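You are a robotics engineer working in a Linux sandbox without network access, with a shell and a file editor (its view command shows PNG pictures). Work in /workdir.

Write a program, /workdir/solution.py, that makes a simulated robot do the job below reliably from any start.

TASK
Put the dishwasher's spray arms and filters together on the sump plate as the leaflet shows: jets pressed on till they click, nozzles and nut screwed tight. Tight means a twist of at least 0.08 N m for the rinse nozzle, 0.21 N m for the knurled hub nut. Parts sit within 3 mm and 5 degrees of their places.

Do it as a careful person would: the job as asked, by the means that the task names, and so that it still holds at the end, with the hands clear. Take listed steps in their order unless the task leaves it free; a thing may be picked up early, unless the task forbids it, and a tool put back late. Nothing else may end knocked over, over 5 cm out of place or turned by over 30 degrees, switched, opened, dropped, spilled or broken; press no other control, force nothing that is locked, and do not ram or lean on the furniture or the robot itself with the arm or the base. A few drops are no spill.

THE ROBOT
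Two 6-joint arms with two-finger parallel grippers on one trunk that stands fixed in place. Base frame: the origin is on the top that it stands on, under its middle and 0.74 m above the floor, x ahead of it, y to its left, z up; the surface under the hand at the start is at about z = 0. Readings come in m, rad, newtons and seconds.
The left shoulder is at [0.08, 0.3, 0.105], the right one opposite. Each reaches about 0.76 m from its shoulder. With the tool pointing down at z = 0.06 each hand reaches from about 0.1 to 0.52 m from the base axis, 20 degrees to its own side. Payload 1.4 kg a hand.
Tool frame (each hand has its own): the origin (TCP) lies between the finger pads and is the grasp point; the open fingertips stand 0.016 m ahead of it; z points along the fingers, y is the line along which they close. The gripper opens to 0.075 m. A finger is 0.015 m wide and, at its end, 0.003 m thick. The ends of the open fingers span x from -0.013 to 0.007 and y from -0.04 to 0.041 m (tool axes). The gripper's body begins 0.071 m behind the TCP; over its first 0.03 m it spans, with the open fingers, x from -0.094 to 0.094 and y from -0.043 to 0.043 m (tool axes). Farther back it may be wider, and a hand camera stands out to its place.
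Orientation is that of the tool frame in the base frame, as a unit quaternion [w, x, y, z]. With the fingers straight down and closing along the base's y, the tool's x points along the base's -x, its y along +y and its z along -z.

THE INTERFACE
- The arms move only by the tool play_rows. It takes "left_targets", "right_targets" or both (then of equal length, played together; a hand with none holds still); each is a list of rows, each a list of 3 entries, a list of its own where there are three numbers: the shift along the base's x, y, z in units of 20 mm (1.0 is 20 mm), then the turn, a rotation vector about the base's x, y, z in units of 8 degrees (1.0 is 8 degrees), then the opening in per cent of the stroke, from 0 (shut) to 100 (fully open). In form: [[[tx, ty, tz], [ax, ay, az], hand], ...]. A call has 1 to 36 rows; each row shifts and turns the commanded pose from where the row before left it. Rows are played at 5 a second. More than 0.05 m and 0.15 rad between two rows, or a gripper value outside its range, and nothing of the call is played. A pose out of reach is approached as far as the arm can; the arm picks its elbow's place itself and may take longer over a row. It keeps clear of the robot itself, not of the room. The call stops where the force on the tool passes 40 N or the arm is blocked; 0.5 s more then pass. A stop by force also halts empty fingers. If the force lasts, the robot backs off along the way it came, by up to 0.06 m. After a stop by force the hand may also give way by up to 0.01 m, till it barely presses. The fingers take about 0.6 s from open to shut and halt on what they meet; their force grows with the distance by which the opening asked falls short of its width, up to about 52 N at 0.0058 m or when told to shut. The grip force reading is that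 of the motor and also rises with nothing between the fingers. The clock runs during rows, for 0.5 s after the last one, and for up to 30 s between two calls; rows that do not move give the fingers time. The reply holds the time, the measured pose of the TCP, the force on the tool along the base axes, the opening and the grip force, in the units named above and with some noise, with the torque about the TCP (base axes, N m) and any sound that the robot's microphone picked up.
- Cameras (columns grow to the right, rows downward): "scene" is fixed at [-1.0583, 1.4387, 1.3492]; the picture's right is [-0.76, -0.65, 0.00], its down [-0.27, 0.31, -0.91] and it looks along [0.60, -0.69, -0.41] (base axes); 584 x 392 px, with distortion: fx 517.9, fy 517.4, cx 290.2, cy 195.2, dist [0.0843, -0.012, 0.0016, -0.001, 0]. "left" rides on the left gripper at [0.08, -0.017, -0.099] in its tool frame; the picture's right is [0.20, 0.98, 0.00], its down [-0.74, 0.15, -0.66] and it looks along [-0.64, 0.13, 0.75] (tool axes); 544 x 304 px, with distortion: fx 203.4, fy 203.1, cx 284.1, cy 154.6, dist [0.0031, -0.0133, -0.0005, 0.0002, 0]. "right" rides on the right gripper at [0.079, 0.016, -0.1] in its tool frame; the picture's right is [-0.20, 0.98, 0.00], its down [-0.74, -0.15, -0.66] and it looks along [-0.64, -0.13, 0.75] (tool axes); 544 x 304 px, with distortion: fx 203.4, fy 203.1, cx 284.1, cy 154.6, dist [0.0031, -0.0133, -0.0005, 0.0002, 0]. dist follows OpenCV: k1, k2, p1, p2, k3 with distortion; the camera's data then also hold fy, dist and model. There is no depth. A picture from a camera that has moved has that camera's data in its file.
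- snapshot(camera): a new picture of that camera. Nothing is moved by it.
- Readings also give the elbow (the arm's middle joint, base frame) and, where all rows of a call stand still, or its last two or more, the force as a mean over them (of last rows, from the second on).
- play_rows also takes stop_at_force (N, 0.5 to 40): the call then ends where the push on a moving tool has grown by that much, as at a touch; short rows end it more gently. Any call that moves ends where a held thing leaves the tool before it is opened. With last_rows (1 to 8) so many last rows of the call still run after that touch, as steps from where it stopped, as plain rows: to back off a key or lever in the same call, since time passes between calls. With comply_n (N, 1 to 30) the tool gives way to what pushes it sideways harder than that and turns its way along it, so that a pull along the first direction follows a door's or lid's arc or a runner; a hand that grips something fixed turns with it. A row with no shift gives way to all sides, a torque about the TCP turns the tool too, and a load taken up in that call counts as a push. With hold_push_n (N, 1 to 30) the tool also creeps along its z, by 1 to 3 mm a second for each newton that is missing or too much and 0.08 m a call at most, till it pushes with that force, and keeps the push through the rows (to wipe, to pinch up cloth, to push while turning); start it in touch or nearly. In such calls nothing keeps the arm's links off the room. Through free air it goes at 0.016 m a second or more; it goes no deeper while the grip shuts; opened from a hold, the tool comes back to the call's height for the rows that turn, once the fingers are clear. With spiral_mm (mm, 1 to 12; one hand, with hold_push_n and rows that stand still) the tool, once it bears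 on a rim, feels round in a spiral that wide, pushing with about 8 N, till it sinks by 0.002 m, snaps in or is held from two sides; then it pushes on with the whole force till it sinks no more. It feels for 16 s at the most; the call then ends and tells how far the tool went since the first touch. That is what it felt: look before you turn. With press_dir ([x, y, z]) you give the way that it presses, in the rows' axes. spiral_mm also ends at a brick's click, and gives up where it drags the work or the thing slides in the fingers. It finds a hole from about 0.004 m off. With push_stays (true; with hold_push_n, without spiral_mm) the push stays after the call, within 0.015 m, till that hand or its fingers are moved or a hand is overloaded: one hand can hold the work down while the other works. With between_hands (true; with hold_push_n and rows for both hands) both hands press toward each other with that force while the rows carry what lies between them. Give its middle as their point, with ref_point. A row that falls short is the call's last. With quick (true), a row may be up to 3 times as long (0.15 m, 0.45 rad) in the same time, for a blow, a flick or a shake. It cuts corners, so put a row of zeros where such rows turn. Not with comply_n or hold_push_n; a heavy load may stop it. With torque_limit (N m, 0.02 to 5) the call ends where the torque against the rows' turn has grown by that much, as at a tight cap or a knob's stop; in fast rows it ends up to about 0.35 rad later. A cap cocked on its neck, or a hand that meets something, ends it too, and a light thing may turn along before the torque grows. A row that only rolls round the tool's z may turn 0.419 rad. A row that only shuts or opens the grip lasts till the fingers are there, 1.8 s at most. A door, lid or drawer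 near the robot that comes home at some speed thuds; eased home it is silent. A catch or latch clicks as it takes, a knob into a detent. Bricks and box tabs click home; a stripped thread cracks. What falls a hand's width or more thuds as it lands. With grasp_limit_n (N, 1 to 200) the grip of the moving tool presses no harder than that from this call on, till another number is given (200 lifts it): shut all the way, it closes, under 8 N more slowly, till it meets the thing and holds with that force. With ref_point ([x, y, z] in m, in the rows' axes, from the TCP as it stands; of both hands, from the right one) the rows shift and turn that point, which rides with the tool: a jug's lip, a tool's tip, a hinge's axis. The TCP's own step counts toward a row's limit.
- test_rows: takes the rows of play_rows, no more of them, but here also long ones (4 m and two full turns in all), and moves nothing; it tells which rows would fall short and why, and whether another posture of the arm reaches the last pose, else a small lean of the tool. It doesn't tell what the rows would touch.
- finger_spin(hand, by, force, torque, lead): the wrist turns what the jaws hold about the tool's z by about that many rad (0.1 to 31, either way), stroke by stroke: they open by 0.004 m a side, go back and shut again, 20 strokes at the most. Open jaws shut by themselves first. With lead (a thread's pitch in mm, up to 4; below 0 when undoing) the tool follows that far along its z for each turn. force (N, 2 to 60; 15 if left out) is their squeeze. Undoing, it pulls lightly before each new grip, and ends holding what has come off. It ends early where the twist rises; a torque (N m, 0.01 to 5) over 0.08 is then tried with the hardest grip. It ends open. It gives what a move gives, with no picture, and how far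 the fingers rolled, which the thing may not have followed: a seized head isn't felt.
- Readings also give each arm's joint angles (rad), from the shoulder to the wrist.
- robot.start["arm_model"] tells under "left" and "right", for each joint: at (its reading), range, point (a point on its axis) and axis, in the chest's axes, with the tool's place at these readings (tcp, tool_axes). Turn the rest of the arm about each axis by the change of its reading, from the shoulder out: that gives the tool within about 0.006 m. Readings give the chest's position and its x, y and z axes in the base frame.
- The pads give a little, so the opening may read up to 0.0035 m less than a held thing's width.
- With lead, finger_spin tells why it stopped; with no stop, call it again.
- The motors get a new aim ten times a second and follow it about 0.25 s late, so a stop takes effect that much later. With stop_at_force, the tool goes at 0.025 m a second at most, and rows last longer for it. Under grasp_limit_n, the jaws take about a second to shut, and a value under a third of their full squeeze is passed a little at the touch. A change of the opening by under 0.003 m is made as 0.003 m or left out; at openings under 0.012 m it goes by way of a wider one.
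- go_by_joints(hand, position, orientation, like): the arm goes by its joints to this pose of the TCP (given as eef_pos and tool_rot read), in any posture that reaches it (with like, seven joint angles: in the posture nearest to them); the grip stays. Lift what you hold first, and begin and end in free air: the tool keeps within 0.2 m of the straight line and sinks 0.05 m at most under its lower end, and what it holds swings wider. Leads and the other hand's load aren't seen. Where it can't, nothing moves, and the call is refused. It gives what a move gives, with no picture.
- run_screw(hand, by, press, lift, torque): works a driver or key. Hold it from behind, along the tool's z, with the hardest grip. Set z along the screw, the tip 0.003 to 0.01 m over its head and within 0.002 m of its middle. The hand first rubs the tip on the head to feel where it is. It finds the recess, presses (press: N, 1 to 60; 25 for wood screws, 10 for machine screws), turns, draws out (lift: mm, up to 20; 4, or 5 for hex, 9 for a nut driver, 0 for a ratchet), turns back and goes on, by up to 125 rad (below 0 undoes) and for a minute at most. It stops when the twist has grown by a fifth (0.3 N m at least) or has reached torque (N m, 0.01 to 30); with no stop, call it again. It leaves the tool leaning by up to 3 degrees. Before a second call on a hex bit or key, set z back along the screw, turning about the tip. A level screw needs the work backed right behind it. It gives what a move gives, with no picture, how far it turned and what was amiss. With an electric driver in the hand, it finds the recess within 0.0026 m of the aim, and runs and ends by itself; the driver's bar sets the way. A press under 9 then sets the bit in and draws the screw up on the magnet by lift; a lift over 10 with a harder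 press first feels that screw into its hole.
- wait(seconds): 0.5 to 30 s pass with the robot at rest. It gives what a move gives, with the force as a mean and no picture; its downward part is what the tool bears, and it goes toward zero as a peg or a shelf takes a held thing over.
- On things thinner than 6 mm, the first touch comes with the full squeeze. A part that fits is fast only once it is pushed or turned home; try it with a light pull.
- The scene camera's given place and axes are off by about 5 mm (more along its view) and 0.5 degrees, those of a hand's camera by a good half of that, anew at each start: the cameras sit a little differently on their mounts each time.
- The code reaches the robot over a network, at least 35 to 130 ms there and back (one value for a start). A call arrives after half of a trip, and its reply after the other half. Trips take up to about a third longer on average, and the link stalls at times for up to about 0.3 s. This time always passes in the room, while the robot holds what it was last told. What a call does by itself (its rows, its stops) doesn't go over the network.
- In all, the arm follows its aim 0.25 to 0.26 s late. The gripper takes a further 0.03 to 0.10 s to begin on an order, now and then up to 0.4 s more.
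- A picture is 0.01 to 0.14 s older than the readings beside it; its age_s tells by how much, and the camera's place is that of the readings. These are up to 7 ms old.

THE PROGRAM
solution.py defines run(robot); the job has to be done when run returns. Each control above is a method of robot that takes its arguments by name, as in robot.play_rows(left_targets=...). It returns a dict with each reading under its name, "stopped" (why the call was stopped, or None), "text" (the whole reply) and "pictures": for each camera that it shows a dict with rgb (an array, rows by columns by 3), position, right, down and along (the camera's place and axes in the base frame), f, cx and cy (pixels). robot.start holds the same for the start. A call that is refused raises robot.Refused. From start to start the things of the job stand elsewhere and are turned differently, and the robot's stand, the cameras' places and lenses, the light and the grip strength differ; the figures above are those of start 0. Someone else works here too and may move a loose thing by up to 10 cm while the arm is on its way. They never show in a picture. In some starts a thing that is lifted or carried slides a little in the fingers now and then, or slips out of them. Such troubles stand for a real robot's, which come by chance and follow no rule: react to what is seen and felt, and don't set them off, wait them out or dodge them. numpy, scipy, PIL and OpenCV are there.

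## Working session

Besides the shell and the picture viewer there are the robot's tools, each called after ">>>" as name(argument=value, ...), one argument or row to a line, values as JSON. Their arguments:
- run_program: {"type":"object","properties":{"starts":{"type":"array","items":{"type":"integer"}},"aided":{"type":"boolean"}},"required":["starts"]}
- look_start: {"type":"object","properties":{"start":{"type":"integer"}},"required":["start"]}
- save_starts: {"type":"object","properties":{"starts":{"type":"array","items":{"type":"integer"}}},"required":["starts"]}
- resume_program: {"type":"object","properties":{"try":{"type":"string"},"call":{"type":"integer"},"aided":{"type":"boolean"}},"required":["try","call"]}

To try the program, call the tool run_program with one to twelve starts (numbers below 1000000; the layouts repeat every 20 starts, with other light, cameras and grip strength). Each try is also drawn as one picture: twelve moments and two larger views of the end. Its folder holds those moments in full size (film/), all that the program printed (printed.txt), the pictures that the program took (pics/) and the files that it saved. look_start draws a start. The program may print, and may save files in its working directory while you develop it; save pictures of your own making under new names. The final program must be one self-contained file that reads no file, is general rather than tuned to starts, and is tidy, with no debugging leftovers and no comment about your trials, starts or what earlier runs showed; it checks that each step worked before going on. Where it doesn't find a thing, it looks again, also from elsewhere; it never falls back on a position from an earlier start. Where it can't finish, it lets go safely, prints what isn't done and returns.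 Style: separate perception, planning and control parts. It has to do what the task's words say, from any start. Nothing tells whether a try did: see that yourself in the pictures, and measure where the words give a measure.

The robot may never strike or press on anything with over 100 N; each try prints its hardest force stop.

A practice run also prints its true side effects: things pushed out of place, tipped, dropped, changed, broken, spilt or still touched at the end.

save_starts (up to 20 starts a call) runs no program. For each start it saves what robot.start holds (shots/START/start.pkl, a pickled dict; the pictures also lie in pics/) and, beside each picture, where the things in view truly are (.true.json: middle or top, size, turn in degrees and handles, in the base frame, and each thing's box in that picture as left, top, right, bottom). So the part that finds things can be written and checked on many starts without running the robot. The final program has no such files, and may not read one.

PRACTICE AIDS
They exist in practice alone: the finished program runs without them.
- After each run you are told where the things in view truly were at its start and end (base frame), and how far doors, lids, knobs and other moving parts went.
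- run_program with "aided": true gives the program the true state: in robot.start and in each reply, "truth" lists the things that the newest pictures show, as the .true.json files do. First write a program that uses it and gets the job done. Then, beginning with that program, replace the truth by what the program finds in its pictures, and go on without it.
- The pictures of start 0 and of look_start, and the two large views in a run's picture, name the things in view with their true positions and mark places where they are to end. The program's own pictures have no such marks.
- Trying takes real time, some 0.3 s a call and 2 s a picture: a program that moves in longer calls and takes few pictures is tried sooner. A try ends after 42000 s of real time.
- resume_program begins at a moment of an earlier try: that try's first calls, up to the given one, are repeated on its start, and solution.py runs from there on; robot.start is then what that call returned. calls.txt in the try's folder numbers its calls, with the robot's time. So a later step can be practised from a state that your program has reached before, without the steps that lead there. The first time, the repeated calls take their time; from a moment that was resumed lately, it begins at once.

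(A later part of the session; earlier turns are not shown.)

View /workdir/tmp/g.png

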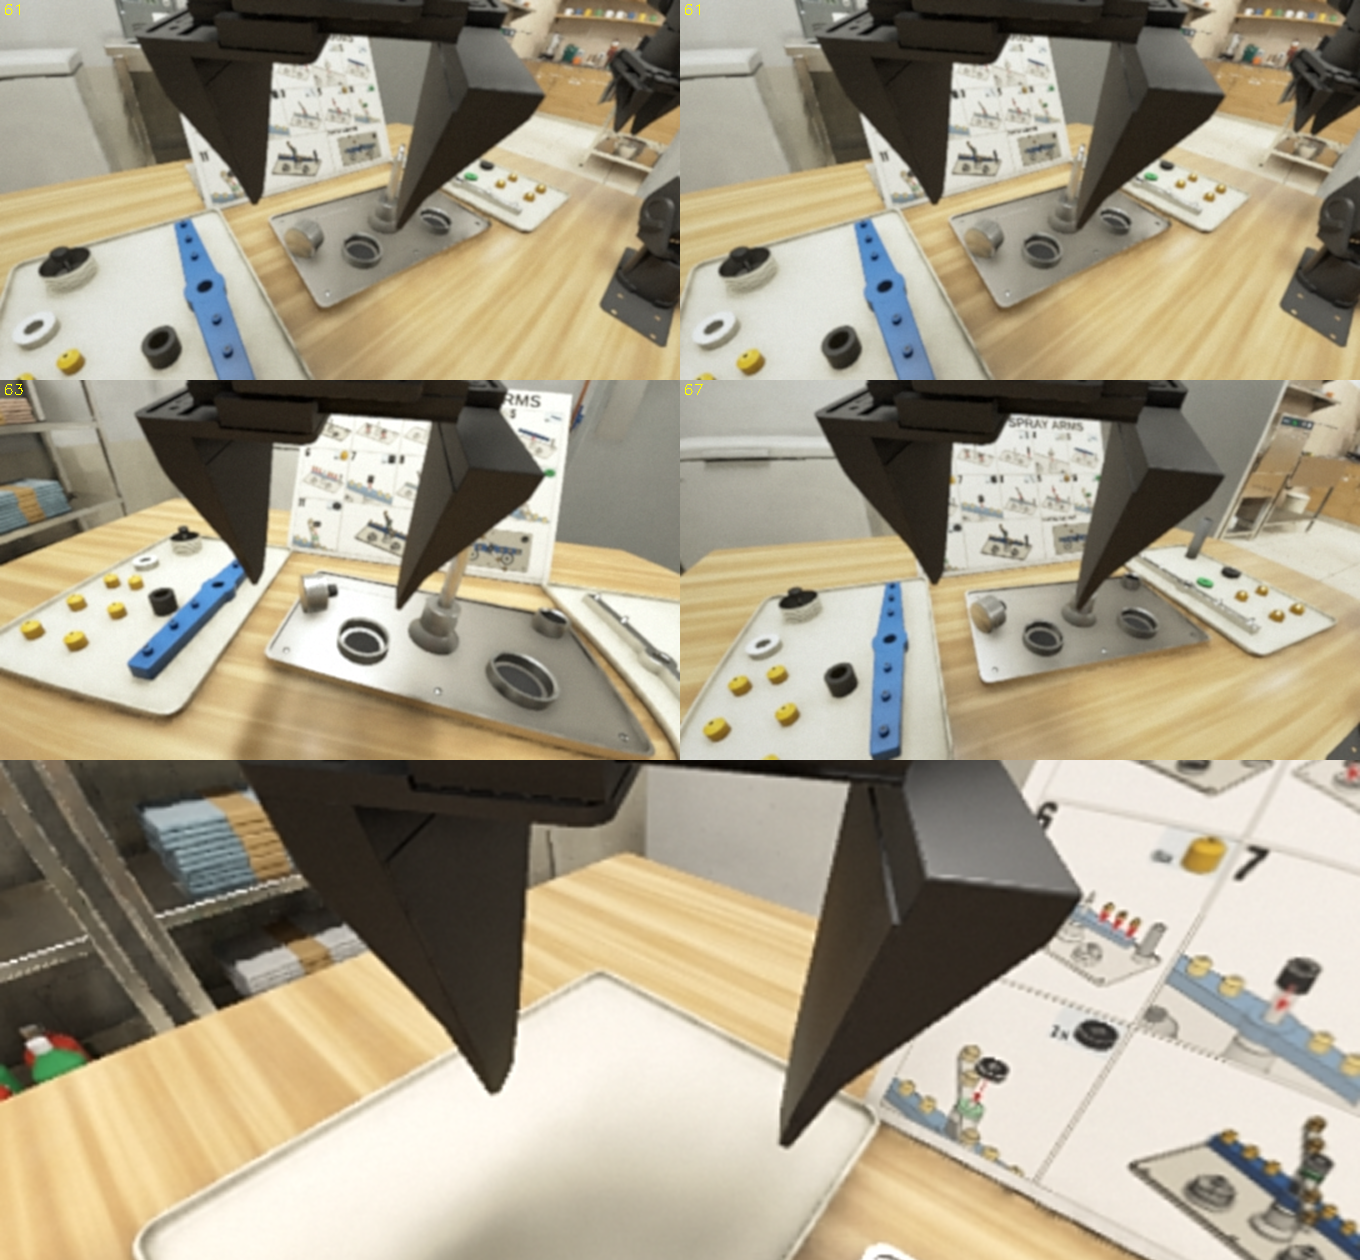

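```bash
cd /workdir && ls && wc -l src/* dev/*.py && cat build.py && cat src/10_geometry.py src/15_kinematics.py
```

```text
build.py
dev
pics
runs
shots
solution.py
src
start0
tmp
   100 src/10_geometry.py
    69 src/15_kinematics.py
   238 src/20_shapes.py
    98 src/30_picture.py
   330 src/40_scene.py
   173 src/50_finder.py
   219 src/60_planner.py
   177 src/70_control.py
   117 src/80_station.py
   278 src/85_fitting.py
   158 src/90_job.py
   111 dev/ba.py
   112 dev/dbg.py
    61 dev/dlib.py
    32 dev/kin.py
    51 dev/models.py
  1957 dev/sol.py
   144 dev/vis.py
    97 dev/wrap.py
  4522 total
import glob,sys
src=''.join(open(f).read() for f in sorted(glob.glob('/workdir/src/[0-9]*.py')))
open('/workdir/dev/sol.py','w').write(src)
if 'final' in sys.argv: open('/workdir/solution.py','w').write(src)
"""Assembles a dishwasher's spray arms and filters on the sump plate.

Perception  fits the outlines of the known parts to the hand cameras' pictures and so keeps one
            estimate of where every part, and each hand, truly is.
Planning    chooses hands, grasps and paths that can be reached and touch nothing.
Control     moves the soft arms precisely in spite of their friction.
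The job     follows the leaflet's steps and checks each one before it goes on.

Lengths are in millimetres and angles in radians, except at the robot's own interface.
"""
from itertools import islice

import cv2
import numpy as np
from scipy.optimize import linear_sum_assignment
from scipy.spatial import ConvexHull
from scipy.spatial.transform import Rotation

DEG = np.pi / 180
UP = np.array([0., 0., 1.])


class Trouble(Exception):
    """A step did not go as it should."""


# ======================================================================== geometry

def rotation(vector):
    return cv2.Rodrigues(np.asarray(vector, float))[0]


def rotation_vector(matrix):
    return Rotation.from_matrix(matrix).as_rotvec()


def pose(matrix=np.eye(3), place=(0, 0, 0)):
    result = np.eye(4)
    result[:3, :3], result[:3, 3] = matrix, place
    return result


def upright(x=0., y=0., z=0., yaw=0.):
    return pose(rotation([0, 0, yaw]), (x, y, z))


def inverse(t):
    return pose(t[:3, :3].T, -t[:3, :3].T @ t[:3, 3])


def transform(t, points):
    return np.asarray(points, float) @ t[:3, :3].T + t[:3, 3]


def twist(vector):
    """The pose given by a shift and a rotation vector."""
    return pose(rotation(vector[3:]), vector[:3])


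def untwist(t):
    return np.r_[t[:3, 3], rotation_vector(t[:3, :3])]


def moved(t, shift, turn):
    """A pose shifted along, and turned about, the axes of the frame that it is given in."""
    return pose(rotation(turn) @ t[:3, :3], t[:3, 3] + shift)


def difference(t, start):
    """The shift and the turn that move the start to t."""
    return t[:3, 3] - start[:3, 3], rotation_vector(t[:3, :3] @ start[:3, :3].T)


def turned(t, point, turn):
    """A pose turned about a point."""
    return pose(rotation(turn), point) @ pose(place=-point) @ t


def adjoint(t):
    """Carries a small twist from the frame t into the frame that t is given in."""
    result = np.zeros((6, 6))
    result[:3, :3] = result[3:, 3:] = t[:3, :3]
    result[:3, 3:] = np.cross(t[:3, 3], t[:3, :3].T).T
    return result


def yaw_of(t):
    return np.arctan2(t[1, 0], t[0, 0])


def tilt_of(t):
    return np.arccos(np.clip(t[2, 2], -1, 1))


def wrap(angle, period=2 * np.pi):
    return (angle + period / 2) % period - period / 2


def length(vector):
    return np.linalg.norm(vector, axis=-1)


class Kinematics:
    """One arm's six joints. Every method takes one posture or pose, or an array of them."""

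    def __init__(self, start, side):
        model, chest = start['arm_model'][side], np.array(start['chest position'])
        self.joints = [i for i, axis in enumerate(model['axis']) if any(axis)]
        self.home, self.limits, points, axes = (np.array(model[key])[self.joints]
                                                for key in ('at', 'range', 'point', 'axis'))
        self.points, self.axes = 1000 * (points + chest), axes / length(axes)[:, None]
        self.base = self.points[0]
        self.home_tool = pose(Rotation.from_matrix(np.transpose(model['tool_axes'])).as_matrix(),
                              1000 * (model['tcp'] + chest))
        self.screws = np.zeros((6, 4, 4))
        self.screws[:, :3, :3] = np.cross(np.eye(3), self.axes[:, None])
        self.screws[:, :3, 3] = np.cross(self.points, self.axes)

    def links(self, posture):
        """How each link has moved from its home place."""
        turn = (np.asarray(posture) - self.home)[..., None, None]
        moves = np.eye(4) + np.sin(turn) * self.screws + (1 - np.cos(turn)) * (self.screws @ self.screws)
        for i in range(1, 6):
            moves[..., i, :, :] = moves[..., i - 1, :, :] @ moves[..., i, :, :]
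        return moves

    def tool(self, posture):
        return self.links(posture)[..., 5, :, :] @ self.home_tool

    def jacobian(self, posture, point):
        """The shift of a point on the tool, and the tool's turn, for each joint's turn."""
        links = self.links(posture)
        axes = (links[..., :3, :3] @ self.axes[..., None])[..., 0]
        points = (links[..., :3, :3] @ self.points[..., None])[..., 0] + links[..., :3, 3]
        shifts = np.cross(axes, np.asarray(point)[..., None, :] - points)
        return np.swapaxes(np.concatenate([shifts, axes], -1), -1, -2)

    def solve(self, goal, posture=None):
        """The posture that brings the tool to the goal, and whether there is one."""
        if posture is None:
            outward = goal[..., :2, 3] - self.base[:2]
            heading = np.arctan2(outward[..., 1], outward[..., 0])
            posture = np.broadcast_to(self.home, (*heading.shape, 6)).copy()
            posture[..., 0] = self.axes[0, 2] * heading
            posture[..., 5] = self.axes[0, 2] * wrap(heading - np.arctan2(-goal[..., 0, 1], goal[..., 1, 1]))
        for _ in range(25):
            tool = self.tool(posture)
            turn = rotation_vector((goal[..., :3, :3] @ np.swapaxes(tool[..., :3, :3], -1, -2)).reshape(-1, 3, 3))
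            miss = np.concatenate([(goal - tool)[..., :3, 3] / 200, turn.reshape(*tool.shape[:-2], 3)], -1)
            if np.abs(miss).max() < 1e-5:
                break
            jacobian = self.jacobian(posture, tool[..., :3, 3]) / np.array([200, 200, 200, 1, 1, 1])[:, None]
            transposed = np.swapaxes(jacobian, -1, -2)
            step = np.linalg.solve(transposed @ jacobian + 1e-4 * np.eye(6), transposed @ miss[..., None])[..., 0]
            posture = posture + step / np.maximum(1, length(step) / .5)[..., None]
        return posture, np.abs(miss).max(-1) < 1e-3

    def margin(self, posture):
        return np.minimum(posture - self.limits[:, 0], self.limits[:, 1] - posture).min(-1)

    def read(self, reply, side):
        """The posture that best agrees with both the joint angles and the tool's pose in a reply."""
        posture = np.array(reply[side + '_joint angles'])[self.joints]
        tool = self.tool(posture)
        turn = Rotation.from_quat(np.roll(reply[side + '_tool_rot'], -1)).as_matrix() @ tool[:3, :3].T
        noise = np.array([.2, .2, .2, 8e-4, 8e-4, 8e-4])
        miss = np.r_[1000 * np.array(reply[side + '_eef_pos']) - tool[:3, 3], rotation_vector(turn)] / noise
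        rows = self.jacobian(posture, tool[:3, 3]) / noise[:, None]
        return posture + np.linalg.solve(rows.T @ rows + np.eye(6) / 6e-4 ** 2, rows.T @ miss)
```

```bash
cd /workdir && cat src/20_shapes.py src/30_picture.py
```

```text
# ======================================================================== shapes of the parts and the hand
# An edge is sampled in rows of six numbers: a point, and the stretch of edge that it stands for.

NO_EDGES = np.zeros((0, 6))


def line_edge(start, end, spacing=2.5):
    start, end = np.asarray(start, float), np.asarray(end, float)
    count = int(np.ceil(length(end - start) / spacing))
    share = (np.arange(count)[:, None] + .5) / count
    return np.hstack([start + (end - start) * share, np.tile((end - start) / count, (count, 1))])


def circle_edge(centre, z, radius):
    count = int(8 + 1.8 * radius)
    angle = (np.arange(count) + .5) * 2 * np.pi / count
    c, s, arc = np.cos(angle), np.sin(angle), 2 * np.pi * radius / count
    return np.c_[centre[0] + radius * c, centre[1] + radius * s, np.full(count, z), -s * arc, c * arc, 0 * c]


def polygon_edge(corners, z, spacing=4., closed=True):
    pairs = zip(corners, np.roll(corners, -1, axis=0)[:None if closed else -1])
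    return np.vstack([line_edge([*a, z], [*b, z], spacing) for a, b in pairs])


def rounded_rectangle(half_x, half_y, radius):
    angles = (np.arange(4)[:, None] + np.linspace(0, 1, 4)) * np.pi / 2
    centres = np.array([[1, 1], [-1, 1], [-1, -1], [1, -1]]) * [half_x - radius, half_y - radius]
    return (centres[:, None] + radius * np.stack([np.cos(angles), np.sin(angles)], -1)).reshape(-1, 2)


class Round:
    """An upright cylinder or cone, perhaps bored through. `shows` names the edges that can be seen."""

    def __init__(self, bottom, top, radius, top_radius=None, bore=0., at=(0, 0), shows='top foot sides bore'):
        self.bottom, self.top, self.radius, self.bore = bottom, top, radius, bore
        self.top_radius = radius if top_radius is None else top_radius
        self.slope = (self.top_radius - radius) / (top - bottom)
        self.at, self.shows_sides = np.array(at, float), 'sides' in shows
        circles = {'top': (top, self.top_radius), 'foot': (bottom, radius), 'bore': (top, bore)}
        self.rims = np.vstack([NO_EDGES] + [circle_edge(at, z, r) for name, (z, r) in circles.items()
                                            if name in shows and r])

    def points(self):
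        """Some points all over its side."""
        heights = np.linspace(self.bottom, self.top, int((self.top - self.bottom) / 10) + 2)
        return np.vstack([circle_edge(self.at, z, self.radius + self.slope * (z - self.bottom))[::2, :3]
                          for z in heights])

    def edges(self, eye):
        away = eye[:2] - self.at
        cosine = (self.radius + self.slope * (eye[2] - self.bottom)) / max(length(away), 1e-6)
        if not self.shows_sides or abs(cosine) >= 1:
            return self.rims
        angles = np.arctan2(away[1], away[0]) + np.array([1, -1]) * np.arccos(cosine)
        return np.vstack([self.rims] + [
            line_edge([*self.at + self.radius * way, self.bottom], [*self.at + self.top_radius * way, self.top])
            for way in np.c_[np.cos(angles), np.sin(angles)]])

    def _crossing(self, eye, rays, radius, slope):
        """Where the rays enter and leave an endless cone, in shares of their length."""
        away, width, growth = eye[:2] - self.at, radius + slope * (eye[2] - self.bottom), slope * rays[:, 2]
        a = rays[:, 0] ** 2 + rays[:, 1] ** 2 - growth ** 2 + 1e-9
        b = rays[:, :2] @ away - width * growth
        square = b * b - a * (away @ away - width ** 2)
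        root = np.sqrt(np.maximum(square, 0))
        first, second = (-b - root) / a, (-b + root) / a
        enter = np.where((a > 0) | (growth > 0), first, -np.inf)
        leave = np.where((a > 0) | (growth <= 0), second, np.inf)
        return np.where(square > 0, enter, np.inf), leave

    def hides(self, eye, rays, skin=0.25):
        ends = (np.array([[self.bottom + skin / 5], [self.top - skin / 5]]) - eye[2]) / (rays[:, 2] + 1e-9)
        enter, leave = self._crossing(eye, rays, self.radius - skin, self.slope)
        enter, leave = np.maximum(enter, ends.min(0)).clip(0), np.minimum(leave, ends.max(0)).clip(None, 1)
        hidden = leave > enter
        if self.bore:
            bore_enter, bore_leave = self._crossing(eye, rays, self.bore + skin, 0)
            hidden &= (bore_enter > enter) | (bore_leave < leave)
        return hidden

    def distance(self, points):
        z, out = points[..., 2], length(points[..., :2] - self.at)
        side = out - self.radius - self.slope * (z.clip(self.bottom, self.top) - self.bottom)
        if self.bore:
            side = np.maximum(side, self.bore - out)
        return np.maximum(side, np.maximum(self.bottom - z, z - self.top))


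class Block:
    """The convex solid around some corners, with those of its edges that can be seen."""

    def __init__(self, corners, *edges):
        self.corners = np.array(corners, float)
        planes = np.unique(np.round(ConvexHull(self.corners).equations, 5), axis=0)
        self.normals, self.offsets = planes[:, :3], planes[:, 3]
        self.lines = np.vstack([NO_EDGES, *edges])

    @classmethod
    def prism(cls, polygon, bottom, top, *edges):
        return cls([(x, y, z) for x, y in polygon for z in (bottom, top)], *edges)

    def points(self):
        return np.vstack([self.corners, self.lines[::2, :3]])

    def edges(self, eye):
        return self.lines

    def hides(self, eye, rays, skin=0.1):
        towards = rays @ self.normals.T + 1e-9
        share = -(self.offsets + skin + self.normals @ eye) / towards
        enter, leave = np.where(towards < 0, share, 0).max(1), np.where(towards > 0, share, 1).min(1)
        return leave.clip(None, 1) > enter.clip(0)

    def distance(self, points):
        return (points @ self.normals.T + self.offsets).max(-1)


class Shape:
    """A kind of thing. Its origin is the middle of its underside; a long thing lies along x."""

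    def __init__(self, name, colour, solids, patch, period=0.):
        self.name, self.colour, self.solids = name, colour, solids
        self.patch = np.array(patch, float)     # points that show its colour
        self.period = period                    # the turn after which it looks the same; 0 if it is round
        self.points = np.vstack([solid.points() for solid in solids])
        self.reach, self.height = length(self.points[:, :2]).max(), self.points[:, 2].max()
        self.box = self.points.min(0), self.points.max(0)

    def edges(self, eye):
        return np.vstack([solid.edges(eye) for solid in self.solids])

    def hides(self, eye, rays, **skin):
        return np.any([solid.hides(eye, rays, **skin) for solid in self.solids], axis=0)

    def distance(self, points):
        """The distance of points from the shape; far from it, a lower bound."""
        result = length(points - points.clip(*self.box))
        near = result < 25
        result[near] = np.min([solid.distance(points[near]) for solid in self.solids], axis=0)
        return result


def ring_points(radius, z):
    return circle_edge((0, 0), z, radius)[::3, :3]


def ring_shape(name, colour, radius, bore, height):
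    return Shape(name, colour, [Round(.5, height - .5, radius, bore=bore)], ring_points((radius + bore) / 2, height))


def spray_arm_shape(name, colour, hub, bore, foot, height, reach, widths, studs, stud_radius, stud_top):
    solids = [Round(foot, height, hub, bore=bore)]
    root = np.sqrt(hub ** 2 - widths[0] ** 2)
    for side in (1, -1):
        blade = side * np.array([(root, -widths[0]), (reach, -widths[1]), (reach, widths[1]), (root, widths[0])])
        solids.append(Block.prism(blade, foot, height, *(polygon_edge(blade, z, closed=False) for z in (foot, height))))
        solids += [Round(height, stud_top, stud_radius, at=(side * x, 0), shows='top sides') for x in studs]
    patch = [(side * x, 0, height / 2) for side in (1, -1) for x in np.linspace(hub + 5, reach - 8, 8)]
    return Shape(name, colour, solids, patch, np.pi)


def plate_shape():
    outline = rounded_rectangle(84.3, 159.7, 8)
    solids = [Block.prism(outline, 0, PLATE_FLOOR, polygon_edge(outline, .4, 5), polygon_edge(outline, 10.6, 5)),
              Round(PLATE_FLOOR, 26.1, 15.8, bore=12.9, at=SOCKET),
              Round(PLATE_FLOOR, 13.1, 25.2, shows='foot sides'), Round(13.1, 23.6, 25.2, 16.8, shows='sides'),
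              Round(23.6, 51.6, 16.8, shows='top sides'), Round(51.6, 121, 6.9),
              Round(121, SPINDLE_TOP, 3.85, shows='top sides')]
    for seat in SEATS:
        solids += [Round(PLATE_FLOOR, 20, 26.3, bore=23.5, at=seat, shows='foot sides bore'),
                   Round(0, PLATE_FLOOR + .3, 19.2, at=seat, shows='top')]
    return Shape('sump plate', 'grey', solids, rounded_rectangle(70, 145, 40) @ np.eye(2, 3) + 8 * UP, 2 * np.pi)


def tray_shape():
    outline = rounded_rectangle(145.7, 113.3, 12)
    solids = [Block.prism(outline, 0, TRAY_FLOOR - .1, polygon_edge(outline, .4, 6), polygon_edge(outline, 9.5, 6))]
    return Shape('tray', 'grey', solids, rounded_rectangle(130, 98, 60) @ np.eye(2, 3) + 4 * UP, np.pi)


def nozzle_shape():
    corners = 9.8 * np.array([(np.cos(a), np.sin(a)) for a in np.arange(6) * np.pi / 3])
    edges = [polygon_edge(corners, z, 2) for z in (.4, 11)] + [line_edge([*c, .4], [*c, 11]) for c in corners]
    solids = [Block.prism(corners, .4, 11, *edges), Round(11, 17, 8.8, 3.4, shows='top sides')]
    return Shape('rinse nozzle', 'golden', solids, ring_points(6, 8), np.pi / 3)


TRAY_FLOOR, PLATE_FLOOR, SPINDLE_TOP = 4., 7., 138.8
SEATS, SOCKET = ((-35.5, 72.2), (-35.5, -72.2)), (58., -132.3)
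JET_STUDS, NOZZLE_STUDS = (45., 78., 111.), (58., 106.3)

PLATE, TRAY, NOZZLE = plate_shape(), tray_shape(), nozzle_shape()
BUSH = ring_shape('bearing bush', 'white', 15.8, 7.4, 12)
SLEEVE = ring_shape('spacer sleeve', 'dark', 12.6, 7.2, 24)
COLLAR = ring_shape('top collar', 'green', 13.55, 3.9, 8)
NUT = ring_shape('knurled hub nut', 'dark', 15.25, 3.8, 16)
PIPE = Shape('overflow pipe', 'dark', [Round(.4, 92.6, 11.6, bore=8.4)], [z * UP for z in range(10, 85, 8)])
JET = Shape('wash jet', 'golden', [Round(.4, 12.7, 7.85), Round(12.7, 17, 7.85, 3.7, bore=1.5, shows='sides bore')],
            ring_points(5, 8))
CUP = Shape('filter cup', 'grey', [Round(.4, 25.8, 22.4, 21.6, bore=21, shows='top foot sides'), Round(0, 1, 21, shows=''),
                                   Round(32.3, 41, 7.7)], ring_points(16, 15))
WASH_ARM = spray_arm_shape('wash arm', 'blue', 19.8, 7.6, 1.7, 17.6, 124.4, (15.5, 10.6), JET_STUDS, 3.8, 25.3)
RINSE_ARM = spray_arm_shape('rinse arm', 'grey', 14.7, 7.9, .3, 13.7, 117.5, (6.3, 6.3), NOZZLE_STUDS, 2.3, 21.4)

FLOORS = {TRAY: TRAY_FLOOR, PLATE: PLATE_FLOOR}

# Room that the hands keep out of. The leaflet's is given from the middle between the two trays.
SHOULDER = Shape('shoulder', None, [Round(0, 160, 66)], [])
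LEAFLET = Shape('leaflet', None, [Block([(x, y, z) for x, z in ((146, 0), (258, 280), (330, 0)) for y in (-212, 212)])], [])
UNSEEN = Shape('what is not yet seen', None, [Block.prism([(x, y) for x in (170, 600) for y in (-half, half)], 0, top)
                                              for half, top in ((700, 98), (230, 142))], [])

FINGERTIP = 14.     # how far the fingers reach beyond the tool's origin


def hand_shapes(side, gap):
    """The hand in the tool frame: as its own camera sees it, and with that camera."""
    solids = []
    for near in (True, False):
        shoulder = (24.8, -54.8) if near else (22.7, -49.5)
        mirror = np.array([1, 1 if near == (side == 'right') else -1, 1])
        root, knee, waist, tip, tip_in, tip_back, waist_in, waist_back, root_back, *rest = mirror * (np.array([
            (7, shoulder[0], -68), (7, *shoulder), (7, 7.26, -12.7), (7, 2.52, FINGERTIP), (7, -.22, FINGERTIP),
            (-6.3, -.22, FINGERTIP), (6.1, 1, -12.7), (-29.4, 1.05, -12.7), (-77.1, 3.68, -68),
            (-6.3, 2.3, FINGERTIP), (-29.4, 6, -12.7), (-77.1, 23, -68), (6, 2.5, -68)]) + [0, gap / 2, 0])
        seen = [line_edge(a + (b - a) * .08, a + (b - a) * share) for a, b, share in
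                ((knee, waist, .92), (waist, tip, .92), (tip, tip_in, .92), (tip_in, tip_back, .92),
                 (tip_back, root_back, .56))]
        solids += [Block([waist, tip, tip_in, tip_back, waist_in, waist_back, *rest[:2]], *seen),
                   Block([root, knee, waist, waist_in, waist_back, root_back, *rest[1:]])]
    half = max(54, gap / 2 + 26)
    solids.append(Block.prism([(-94, -half), (7.5, -half), (7.5, half), (-94, half)], -130, -66))
    lens = [(x, y * (1 if side == 'right' else -1), z) for y in (-9, 41)
            for x, z in ((98, -83), (62, -113), (114, -102), (78, -132))]
    return Shape('hand', 'dark', solids, []), Shape('hand', 'dark', solids + [Block(lens)], [])


# ======================================================================== perception: one picture

class Picture:
    """A hand camera's picture: its lens, its edges and its colours."""

    DIRECTIONS = 12
    BLURS = (1., 2.2, 5.)

    def __init__(self, data):
        self.rgb = data['rgb']
        self.size = np.array(self.rgb.shape[1::-1])
        self.focus, self.centre = np.float32([data['f'], data['fy']]), np.float32([data['cx'], data['cy']])
        self.distortion = [float(term) for term in data['dist']]
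        axes = np.array([data['right'], data['down'], data['along']]).T
        self.read_pose = pose(Rotation.from_matrix(axes).as_matrix(), 1000 * np.array(data['position']))
        self.smooth = cv2.GaussianBlur(self.rgb.astype(np.float32), (0, 0), .5)
        self.ridge, self.angle = self._thin_edges()
        self.maps = {}

    def project(self, points):
        """The pixels of points in the camera's frame."""
        depth = np.maximum(points[..., 2], 1.)
        x, y = points[..., 0] / depth, points[..., 1] / depth
        k1, k2, p1, p2, k3 = self.distortion
        r = np.minimum(x * x + y * y, 3.)
        gain = 1 + r * (k1 + r * (k2 + r * k3)) + 2 * p1 * y + 2 * p2 * x
        return np.stack([x * gain + p2 * r, y * gain + p1 * r], -1) * self.focus + self.centre

    def contains(self, pixels, border=4):
        return np.all((pixels > border) & (pixels < self.size - 1 - border), axis=-1)

    def _indices(self, pixels):
        columns, rows = np.moveaxis((pixels + .5).astype(np.int32), -1, 0)
        return rows.clip(0, self.size[1] - 1), columns.clip(0, self.size[0] - 1)

    def _thin_edges(self):
        """The strength, from 0 to 1, of the edge at each pixel, and the direction of its normal."""
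        image = cv2.GaussianBlur(np.sqrt(self.rgb + np.float32(8)), (0, 0), .8)
        dx, dy = cv2.Sobel(image, -1, 1, 0), cv2.Sobel(image, -1, 0, 1)
        xx, yy, xy = (dx * dx).sum(2), (dy * dy).sum(2), (dx * dy).sum(2)
        strength, angle = np.sqrt(np.hypot(xx - yy, 2 * xy)), np.arctan2(2 * xy, xx - yy) / 2
        rows, columns = np.indices(strength.shape, np.float32)
        beside = [cv2.remap(strength, columns + k * np.cos(angle), rows + k * np.sin(angle), cv2.INTER_LINEAR)
                  for k in (1, -1)]
        grain = np.percentile(strength, 30)
        return (strength >= np.maximum(*beside)) * ((strength - 2.5 * grain) / (2 + 2 * grain)).clip(0, 1), angle

    def _support_maps(self, blur):
        """For each direction, how near to an edge with that normal each pixel is, in per cent."""
        for k in range(self.DIRECTIONS):
            edges = (self.ridge * np.cos(self.angle - k * np.pi / self.DIRECTIONS) ** 12).astype(np.float32)
            near = np.minimum(2.5 * blur ** 1.15 * cv2.GaussianBlur(edges, (0, 0), blur), 1)
            yield np.rint(100 * (near - 2 * cv2.blur(edges, (31, 31)))).astype(np.int8)

    def support(self, pixels, normals, level):
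        """How well, from about 0 to 1, the picture has edges at these pixels; a higher level is more lenient."""
        if level not in self.maps:
            self.maps[level] = np.array(list(self._support_maps(self.BLURS[level])))
        direction = np.rint(np.arctan2(normals[..., 1], normals[..., 0]) * self.DIRECTIONS / np.pi).astype(int)
        return self.maps[level][(direction % self.DIRECTIONS, *self._indices(pixels))] * self.contains(pixels, 1) / 100

    def _colours(self):
        """For each colour, where the picture shows it, once the camera's colour cast is taken out."""
        image = cv2.GaussianBlur(self.smooth, (0, 0), .9) + 4
        pixels = image[::3, ::3].reshape(-1, 3)
        pixels, gains = pixels[(pixels.min(1) > 70) & (pixels.max(1) < 255)], np.ones(3)
        for limit in (.3, .2, .14):
            pale = pixels[np.ptp(pixels * gains, axis=1) < limit * pixels.max(1)]
            gains = pale.mean() / pale.mean(0) if len(pale) > 100 else gains
        red, green, blue = np.moveaxis(image * gains, 2, 0)
        high, low = np.max([red, green, blue], 0), np.min([red, green, blue], 0)
        around = cv2.medianBlur(high.clip(0, 255).astype(np.uint8), 71)
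        grey = high - low < .22 * high + 6
        return dict(golden=(blue < .55 * green) & (green < red), blue=(blue > 1.5 * red) & (blue > 1.15 * green),
                    green=(green > 1.25 * red) & (green > 1.1 * blue), grey=grey, white=grey & (high > .75 * around),
                    dark=(high - low < .3 * high + 8) & (high < .75 * around))

    def has_colour(self, pixels, colour):
        if colour not in self.maps:
            self.maps.update(self._colours())
        return self.maps[colour][self._indices(pixels)]

    def nearest_edges(self, pixels, normals, reach):
        """The offset along each normal of the best edge within reach, to a fraction of a pixel, and its strength."""
        offsets = np.arange(-np.ceil(2 * reach) - 2, np.ceil(2 * reach) + 3) / 2
        along, colours = normals[:, ::-1] * [1, -1], 0
        for shift in (-.8, 0, .8):
            grid = (pixels + shift * along)[:, None] + offsets[:, None] * normals[:, None]
            colours += cv2.remap(self.smooth, grid.astype(np.float32), None, cv2.INTER_CUBIC,
                                 borderMode=cv2.BORDER_REPLICATE) / 3
        slope = np.sqrt(((colours[:, 2:] - colours[:, :-2]) ** 2).mean(2))
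        before, peak, after = slope[:, :-2], slope[:, 1:-1], slope[:, 2:]
        places = offsets[2:-2] + .25 * (before - after) / np.minimum(before - 2 * peak + after, -1e-6)
        peak = peak * ((peak >= before) & (peak > after))
        best = np.arange(len(pixels)), np.argmax(peak * np.exp(-.5 * (places / (.6 * reach)) ** 2), axis=1)
        return places[best] * (peak[best] > 0), peak[best]
```

```bash
cd /workdir && cat src/40_scene.py
```

```text
# ======================================================================== perception: the scene

def spread(shift, turn):
    """Six standard deviations: of a shift (one number or three), and of a turn in degrees (likewise)."""
    return np.r_[np.broadcast_to(shift, 3), np.broadcast_to(turn, 3) * DEG]


class Frame:
    """A pose within a parent frame, whose six errors are part of the scene's Kalman filter."""

    def __init__(self, scene, parent, local, deviation):
        self.parent, self.local, self.index = parent, local, scene.enrol(self, deviation)

    def own_pose(self, error):
        return self.local @ twist(error)

    def own_twists(self):
        return adjoint(self.pose())

    def absorb(self, error):
        self.local = self.own_pose(error)

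    def pose(self, errors=None):
        """The pose in the base frame, or what it would be with these corrections."""
        own = self.own_pose(np.zeros(6) if errors is None else errors[self.index])
        return own if self.parent is None else self.parent.pose(errors) @ own

    def twists(self, size):
        """How each error of the scene moves this frame, as twists in the base frame."""
        result = np.zeros((6, size)) if self.parent is None else self.parent.twists(size)
        result[:, self.index] += self.own_twists()
        return result

    def rides_on(self, frame):
        return self is frame or (self.parent is not None and self.parent.rides_on(frame))

    @property
    def place(self):
        return self.pose()[:3, 3]


class Joints(Frame):
    """The tool as the joint readings place it; its errors are the readings' offsets."""

    def __init__(self, scene, parent, kinematics):
        super().__init__(scene, parent, None, np.array([.5, .7, .7, 2.2, 2.2, 2.2]) * DEG)
        self.kinematics, self.posture, self.offsets = kinematics, kinematics.home, np.zeros(6)

    def own_pose(self, error):
        return self.kinematics.tool(self.posture + self.offsets + error)

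    def own_twists(self):
        return adjoint(self.parent.pose()) @ self.kinematics.jacobian(self.posture + self.offsets, np.zeros(3))

    def absorb(self, error):
        self.offsets = self.offsets + error


class Thing(Frame):
    def __init__(self, scene, shape, parent=None):
        super().__init__(scene, parent, np.eye(4), spread(.01, .01))
        self.shape = shape
        self.fit, self.seen = 1., 0.    # how well it matched the last picture, and what share of it was in view


class Hand:
    """Where an arm's tool and camera truly are, given its readings."""

    WANDER = spread(.8, .25)    # the error that changes from posture to posture

    def __init__(self, scene, start, side):
        self.scene, self.side, self.kinematics = scene, side, Kinematics(start, side)
        self.base = Frame(scene, None, np.eye(4), spread(15, (.5, .9, .3)))
        self.joints = Joints(scene, self.base, self.kinematics)
        self.flange = Frame(scene, self.joints, np.eye(4), spread((1, 1, 2), .1))
        self.tool = Frame(scene, self.flange, np.eye(4), self.WANDER)
        mount = inverse(self.kinematics.home_tool) @ Picture(start['pictures'][side]).read_pose
        self.camera = Frame(scene, self.tool, pose(place=-2 * UP) @ mount, spread(2.5, .25))
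        self.gap = 1000 * start[side + '_finger_gap']
        self.fingers = Thing(scene, hand_shapes(side, self.gap)[0], self.tool)
        scene.constrain(self.tool, None, spread(3, 90))

    def follow(self, posture, gap):
        """Takes in a new reading."""
        travel = length(posture - self.joints.posture)
        if travel > 3e-4:
            kept = np.exp(-(travel + .015) / .6)
            self.tool.local = twist(kept * untwist(self.tool.local))
            self.scene.loosen(self.tool, np.sqrt(1 - kept ** 2) * self.WANDER, kept)
        self.joints.posture = posture
        if abs(gap - self.gap) > .3:
            self.gap, self.fingers.shape = gap, hand_shapes(self.side, gap)[0]

    def tool_at(self, posture):
        """The tool's true pose at these readings."""
        return (self.base.local @ self.kinematics.tool(posture + self.joints.offsets)
                @ self.flange.local @ self.tool.local)

    def posture_for(self, goal, near=None):
        """The readings at which the tool truly is at the goal, and their margin to the joints' limits."""
        goal = inverse(self.base.local) @ goal @ inverse(self.flange.local @ self.tool.local)
        posture, found = self.kinematics.solve(goal, None if near is None else near + self.joints.offsets)
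        posture = posture - self.joints.offsets
        return posture, np.where(found, self.kinematics.margin(posture), -1.)


class Sight:
    """The edges of one thing that a camera should see."""

    def __init__(self, picture, camera, shape, where, screens):
        edges = shape.edges(transform(inverse(where), camera[:3, 3]))
        relative = inverse(camera) @ where
        points = transform(relative, edges[:, :3])
        pixels = picture.project(points)
        stretch = picture.project(points + .1 * edges[:, 3:] @ relative[:3, :3].T) - pixels
        visible = ~shape.hides(*self.rays(camera, where, transform(where, edges[:, :3])))
        whole = max(visible.sum(), 1)
        visible &= picture.contains(pixels) & (length(points[:, :2]) < 1.6 * points[:, 2]) & (length(stretch) > .01)
        for other, there in screens:
            if visible.any():
                eye, rays = self.rays(camera, there, transform(where, edges[visible, :3]))
                if length(np.cross(rays / length(rays)[:, None], eye)).min() < np.hypot(other.reach, other.height):
                    visible[visible] = ~other.hides(eye, rays, skin=-1. if other.name == 'hand' else 0.)
        self.share = visible.sum() / whole
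        self.own_points, self.points = edges[visible, :3], points[visible]
        self.normals = stretch[visible, ::-1] * [1, -1] / length(stretch[visible])[:, None]
        self.weights = np.minimum(length(stretch[visible]) * 10 / 3, 1)

    @staticmethod
    def rays(camera, where, points):
        eye = transform(inverse(where), camera[:3, 3])
        return eye, transform(inverse(where), points) - eye

    def gradients(self, picture, points):
        """How far a twist of the thing, in the camera's frame, moves each edge along its normal."""
        pixels = picture.project(points)
        slopes = np.einsum('kni,ni->nk', picture.project(points + .01 * np.eye(3)[:, None]) - pixels, self.normals) * 100
        return np.c_[slopes, np.cross(points, slopes)]

    def match(self, picture, points):
        return self.weights @ picture.support(picture.project(points), self.normals, 0) / max(self.weights.sum(), 4)


def best_shift(picture, points, normals, weights, twists, scales, random):
    """Searches a normal distribution for the motion of the points that best lays them on the picture's edges.

    One standard deviation of each unknown gives each point a twist, and moves it by about `scales` pixels.
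    """
    moves = (twists[:, :3] + np.cross(twists[:, 3:], points[:, :, None], axis=1)).transpose(2, 0, 1)

    def scores(trials, level):
        pixels = picture.project(points + np.tensordot(trials, moves, 1))
        return picture.support(pixels, normals, level) @ weights - (trials ** 2).sum(-1) / 4

    effort = np.clip(np.log(np.prod(np.maximum(scales, 1))) / 5, .25, 1.5)
    trials = 1.3 * random.standard_normal((int(1500 * effort), len(scales)))
    trials = trials[np.argsort(-scores(trials, 1 + int(length(scales) > 12)))]
    for step, level, keep in ((3, 1, 48), (2, 1, 36), (1.4, 1, 24), (1.4, 1, 16), (1, 0, 12), (.7, 0, 6), (.5, 0, 4)):
        trials = trials[:int(np.ceil(keep * effort)), None]
        tries = random.standard_normal((len(trials), int(100 / keep ** .5), len(scales)))
        tries *= np.minimum(step / scales, .6) * (random.random(tries.shape) < 2.5 / len(scales))
        trials = np.concatenate([trials, trials + tries], axis=1)
        score = scores(trials, level)
        trials = trials[np.arange(len(trials)), score.argmax(1)][np.argsort(-score.max(1))]
    return trials[0]


class Scene:
    """A Kalman filter over the poses of all things and the errors of both arms."""

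    def __init__(self, start):
        self.frames, self.things, self.covariance = [], [], np.zeros((0, 0))
        self.random = np.random.default_rng(0)
        self.hands = {side: Hand(self, start, side) for side in ('left', 'right')}

    @property
    def size(self):
        return len(self.covariance)

    def remember(self):
        """The present state, for `recall` to return to."""
        return self.covariance.copy(), list(self.things), [(frame, dict(vars(frame))) for frame in self.frames]

    def recall(self, memory):
        covariance, things, states = memory
        self.covariance, self.things, self.frames = covariance.copy(), list(things), [frame for frame, _ in states]
        for frame, state in states:
            vars(frame).update(state)

    def enrol(self, frame, deviation):
        index = slice(self.size, self.size + 6)
        self.covariance = np.pad(self.covariance, (0, 6))
        self.covariance[index, index] = np.diag(deviation ** 2)
        self.frames.append(frame)
        return index

    def stand(self, thing, where, deviation, seen_from):
        """Takes a thing to stand here, as it was seen from a frame whose own place is less certain."""
        self.put(thing, None, where, deviation * [0, 0, 1, 1, 1, 0] + spread((40, 40, 0), (0, 0, 20)))
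        self.constrain(thing, seen_from, deviation + spread((0, 0, 99), (99, 99, 0)))
        if thing not in self.things:
            self.things.append(thing)

    def lose(self, thing):
        """The thing is not where it was thought to be; that place is kept as the first to search."""
        self.reparent(thing, None)
        self.things.remove(thing)

    def loosen(self, frame, deviation, kept=1., axes=np.eye(4)):
        """Makes a frame's pose less certain, as when it may have moved along and about these axes of its own."""
        self.covariance[frame.index] *= kept
        self.covariance[:, frame.index] *= kept
        self.covariance[frame.index, frame.index] += (adjoint(axes) * deviation) @ (adjoint(axes) * deviation).T

    def relative_twists(self, frame, reference):
        twists = frame.twists(self.size) - (0 if reference is None else reference.twists(self.size))
        return adjoint(inverse(frame.pose())) @ twists

    def constrain(self, frame, reference, deviation, miss=np.zeros(6)):
        """Takes in that a frame's pose relative to another is off by `miss`, give or take the deviation."""
        rows = self.relative_twists(frame, reference)
        gain = self.covariance @ rows.T @ np.linalg.inv(rows @ self.covariance @ rows.T + np.diag(deviation ** 2))
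        self.covariance = self.covariance - gain @ rows @ self.covariance
        self._correct(gain @ miss)

    def reparent(self, thing, parent):
        """From now on the thing moves with another frame."""
        change = np.eye(self.size)
        change[thing.index] = self.relative_twists(thing, parent)
        self.covariance = change @ self.covariance @ change.T
        thing.local = thing.pose() if parent is None else inverse(parent.pose()) @ thing.pose()
        thing.parent = parent

    def put(self, thing, parent, local, deviation):
        """Forgets where the thing was, and takes it to be here."""
        thing.parent, thing.local = parent, local
        self.loosen(thing, deviation, kept=0.)

    def _correct(self, errors):
        for frame in self.frames:
            frame.absorb(errors[frame.index])

    def floor(self, points):
        """The points, set down on the table, a tray or the plate."""
        result = np.asarray(points) * [1., 1, 0]
        for thing in self.things:
            if thing.shape in FLOORS:
                inside = np.abs(transform(inverse(thing.pose()), result)) < thing.shape.box[1]
                result[..., 2] += FLOORS[thing.shape] * inside[..., :2].all(-1)
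        return result

    def _sights(self, picture, hand, things, errors):
        camera = hand.camera.pose(errors)
        screens = {thing: (thing.shape, thing.pose(errors))
                   for thing in self.things + [hand.fingers for hand in self.hands.values()]}
        sights = {}
        for thing in things:
            others = [screen for other, screen in screens.items() if other is not thing and other.shape is not TRAY]
            sight = Sight(picture, camera, *screens[thing], others)
            if sight.weights.sum() > 3:
                sights[thing] = sight
        return sights

    def _align(self, picture, sights, twists):
        """Coarse corrections, sought along the few directions in which the picture may differ most."""
        values, vectors = np.linalg.eigh(self.covariance)
        root = vectors * np.sqrt(values.clip(0))
        effect = np.zeros((self.size, self.size))
        for thing, sight in sights.items():
            rows = sight.gradients(picture, sight.points) * np.sqrt(sight.weights / sight.weights.sum())[:, None]
            effect += (twists[thing] @ root).T @ (rows.T @ rows) @ twists[thing] @ root
        values, vectors = np.linalg.eigh(effect / np.sqrt(max(len(sights), 1)))
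        large = np.flatnonzero(values > .12)[-10:]
        if values[-1] < .4:
            return np.zeros(self.size)
        modes, scales = root @ vectors[:, large], np.sqrt(values[large])
        samples = []
        for thing, sight in sights.items():
            every = slice(0, None, 1 + len(sight.points) // (900 // (len(sights) + 5)))
            weights = sight.weights[every] * 4 * np.sqrt(sight.weights.sum()) / sight.weights[every].sum()
            samples.append((sight.points[every], sight.normals[every], weights,
                            np.repeat([twists[thing] @ modes], len(weights), axis=0)))
        return modes @ best_shift(picture, *map(np.concatenate, zip(*samples)), scales, self.random)

    def _refine(self, picture, hand, sights, twists, errors):
        """Fine corrections, their covariance, and how well each thing then matches."""
        for reach in (3, 2.5, 2, 2, 1.5, 1.5):
            information, pull, fits = np.zeros((self.size, self.size)), np.zeros(self.size), {}
            camera = inverse(hand.camera.pose(errors))
            for thing, sight in sights.items():
                points = transform(camera @ thing.pose(errors), sight.own_points)
                offsets, strength = picture.nearest_edges(picture.project(points), sight.normals, reach)
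                weights = sight.weights * np.minimum(strength / 10, 1) ** 2 / (1 + (3 * offsets / reach) ** 2) ** 2
                fits[thing] = sight.match(picture, points)
                trust = np.clip(fits[thing] / .15 - .7, 0 if reach < 2.5 else .5, 1)
                weights *= trust * min(1, 2 / np.sqrt(weights.sum() + 1e-9)) / .3 ** 2
                rows = sight.gradients(picture, points)
                information += twists[thing].T @ (rows.T @ (rows * weights[:, None])) @ twists[thing]
                pull += twists[thing].T @ (rows.T @ (weights * offsets))
            covariance = np.linalg.solve(np.eye(self.size) + self.covariance @ information, self.covariance)
            errors = covariance @ (pull + information @ errors)
        return errors, (covariance + covariance.T) / 2, fits

    def observe(self, picture, hand, attempts=1):
        """Fits the things to a picture from this hand, and notes on each how well it matched."""
        things = self.things + [hand.fingers]
        expected = self._sights(picture, hand, things, None)
        to_camera, camera_twists = adjoint(inverse(hand.camera.pose())), hand.camera.twists(self.size)
        twists = {thing: to_camera @ (thing.twists(self.size) - camera_twists) for thing in things}
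        results = []
        for _ in range(attempts):
            errors = self._align(picture, expected, twists)
            sights = self._sights(picture, hand, things, errors) if errors.any() else expected
            errors, covariance, fits = self._refine(picture, hand, sights, twists, errors)
            merit = sum(fit * np.sqrt(sights[thing].weights.sum()) for thing, fit in fits.items())
            results.append((merit, errors, covariance, fits, sights))
        _, errors, self.covariance, fits, sights = max(results, key=lambda result: result[0])
        self._correct(errors)
        for thing in things:
            thing.fit, thing.seen = (fits[thing], sights[thing].share) if thing in sights else (thing.fit, 0.)

    def reconsider(self, picture, hand, thing, deviation, axes=np.eye(4)):
        """Takes a thing to have moved within the deviation, if it then matches the picture clearly better."""
        before, fit = self.remember(), thing.fit
        self.loosen(thing, deviation, axes=axes)
        self.observe(picture, hand, attempts=3)
        if thing.fit < max(fit + .07, .22):
            self.recall(before)
```

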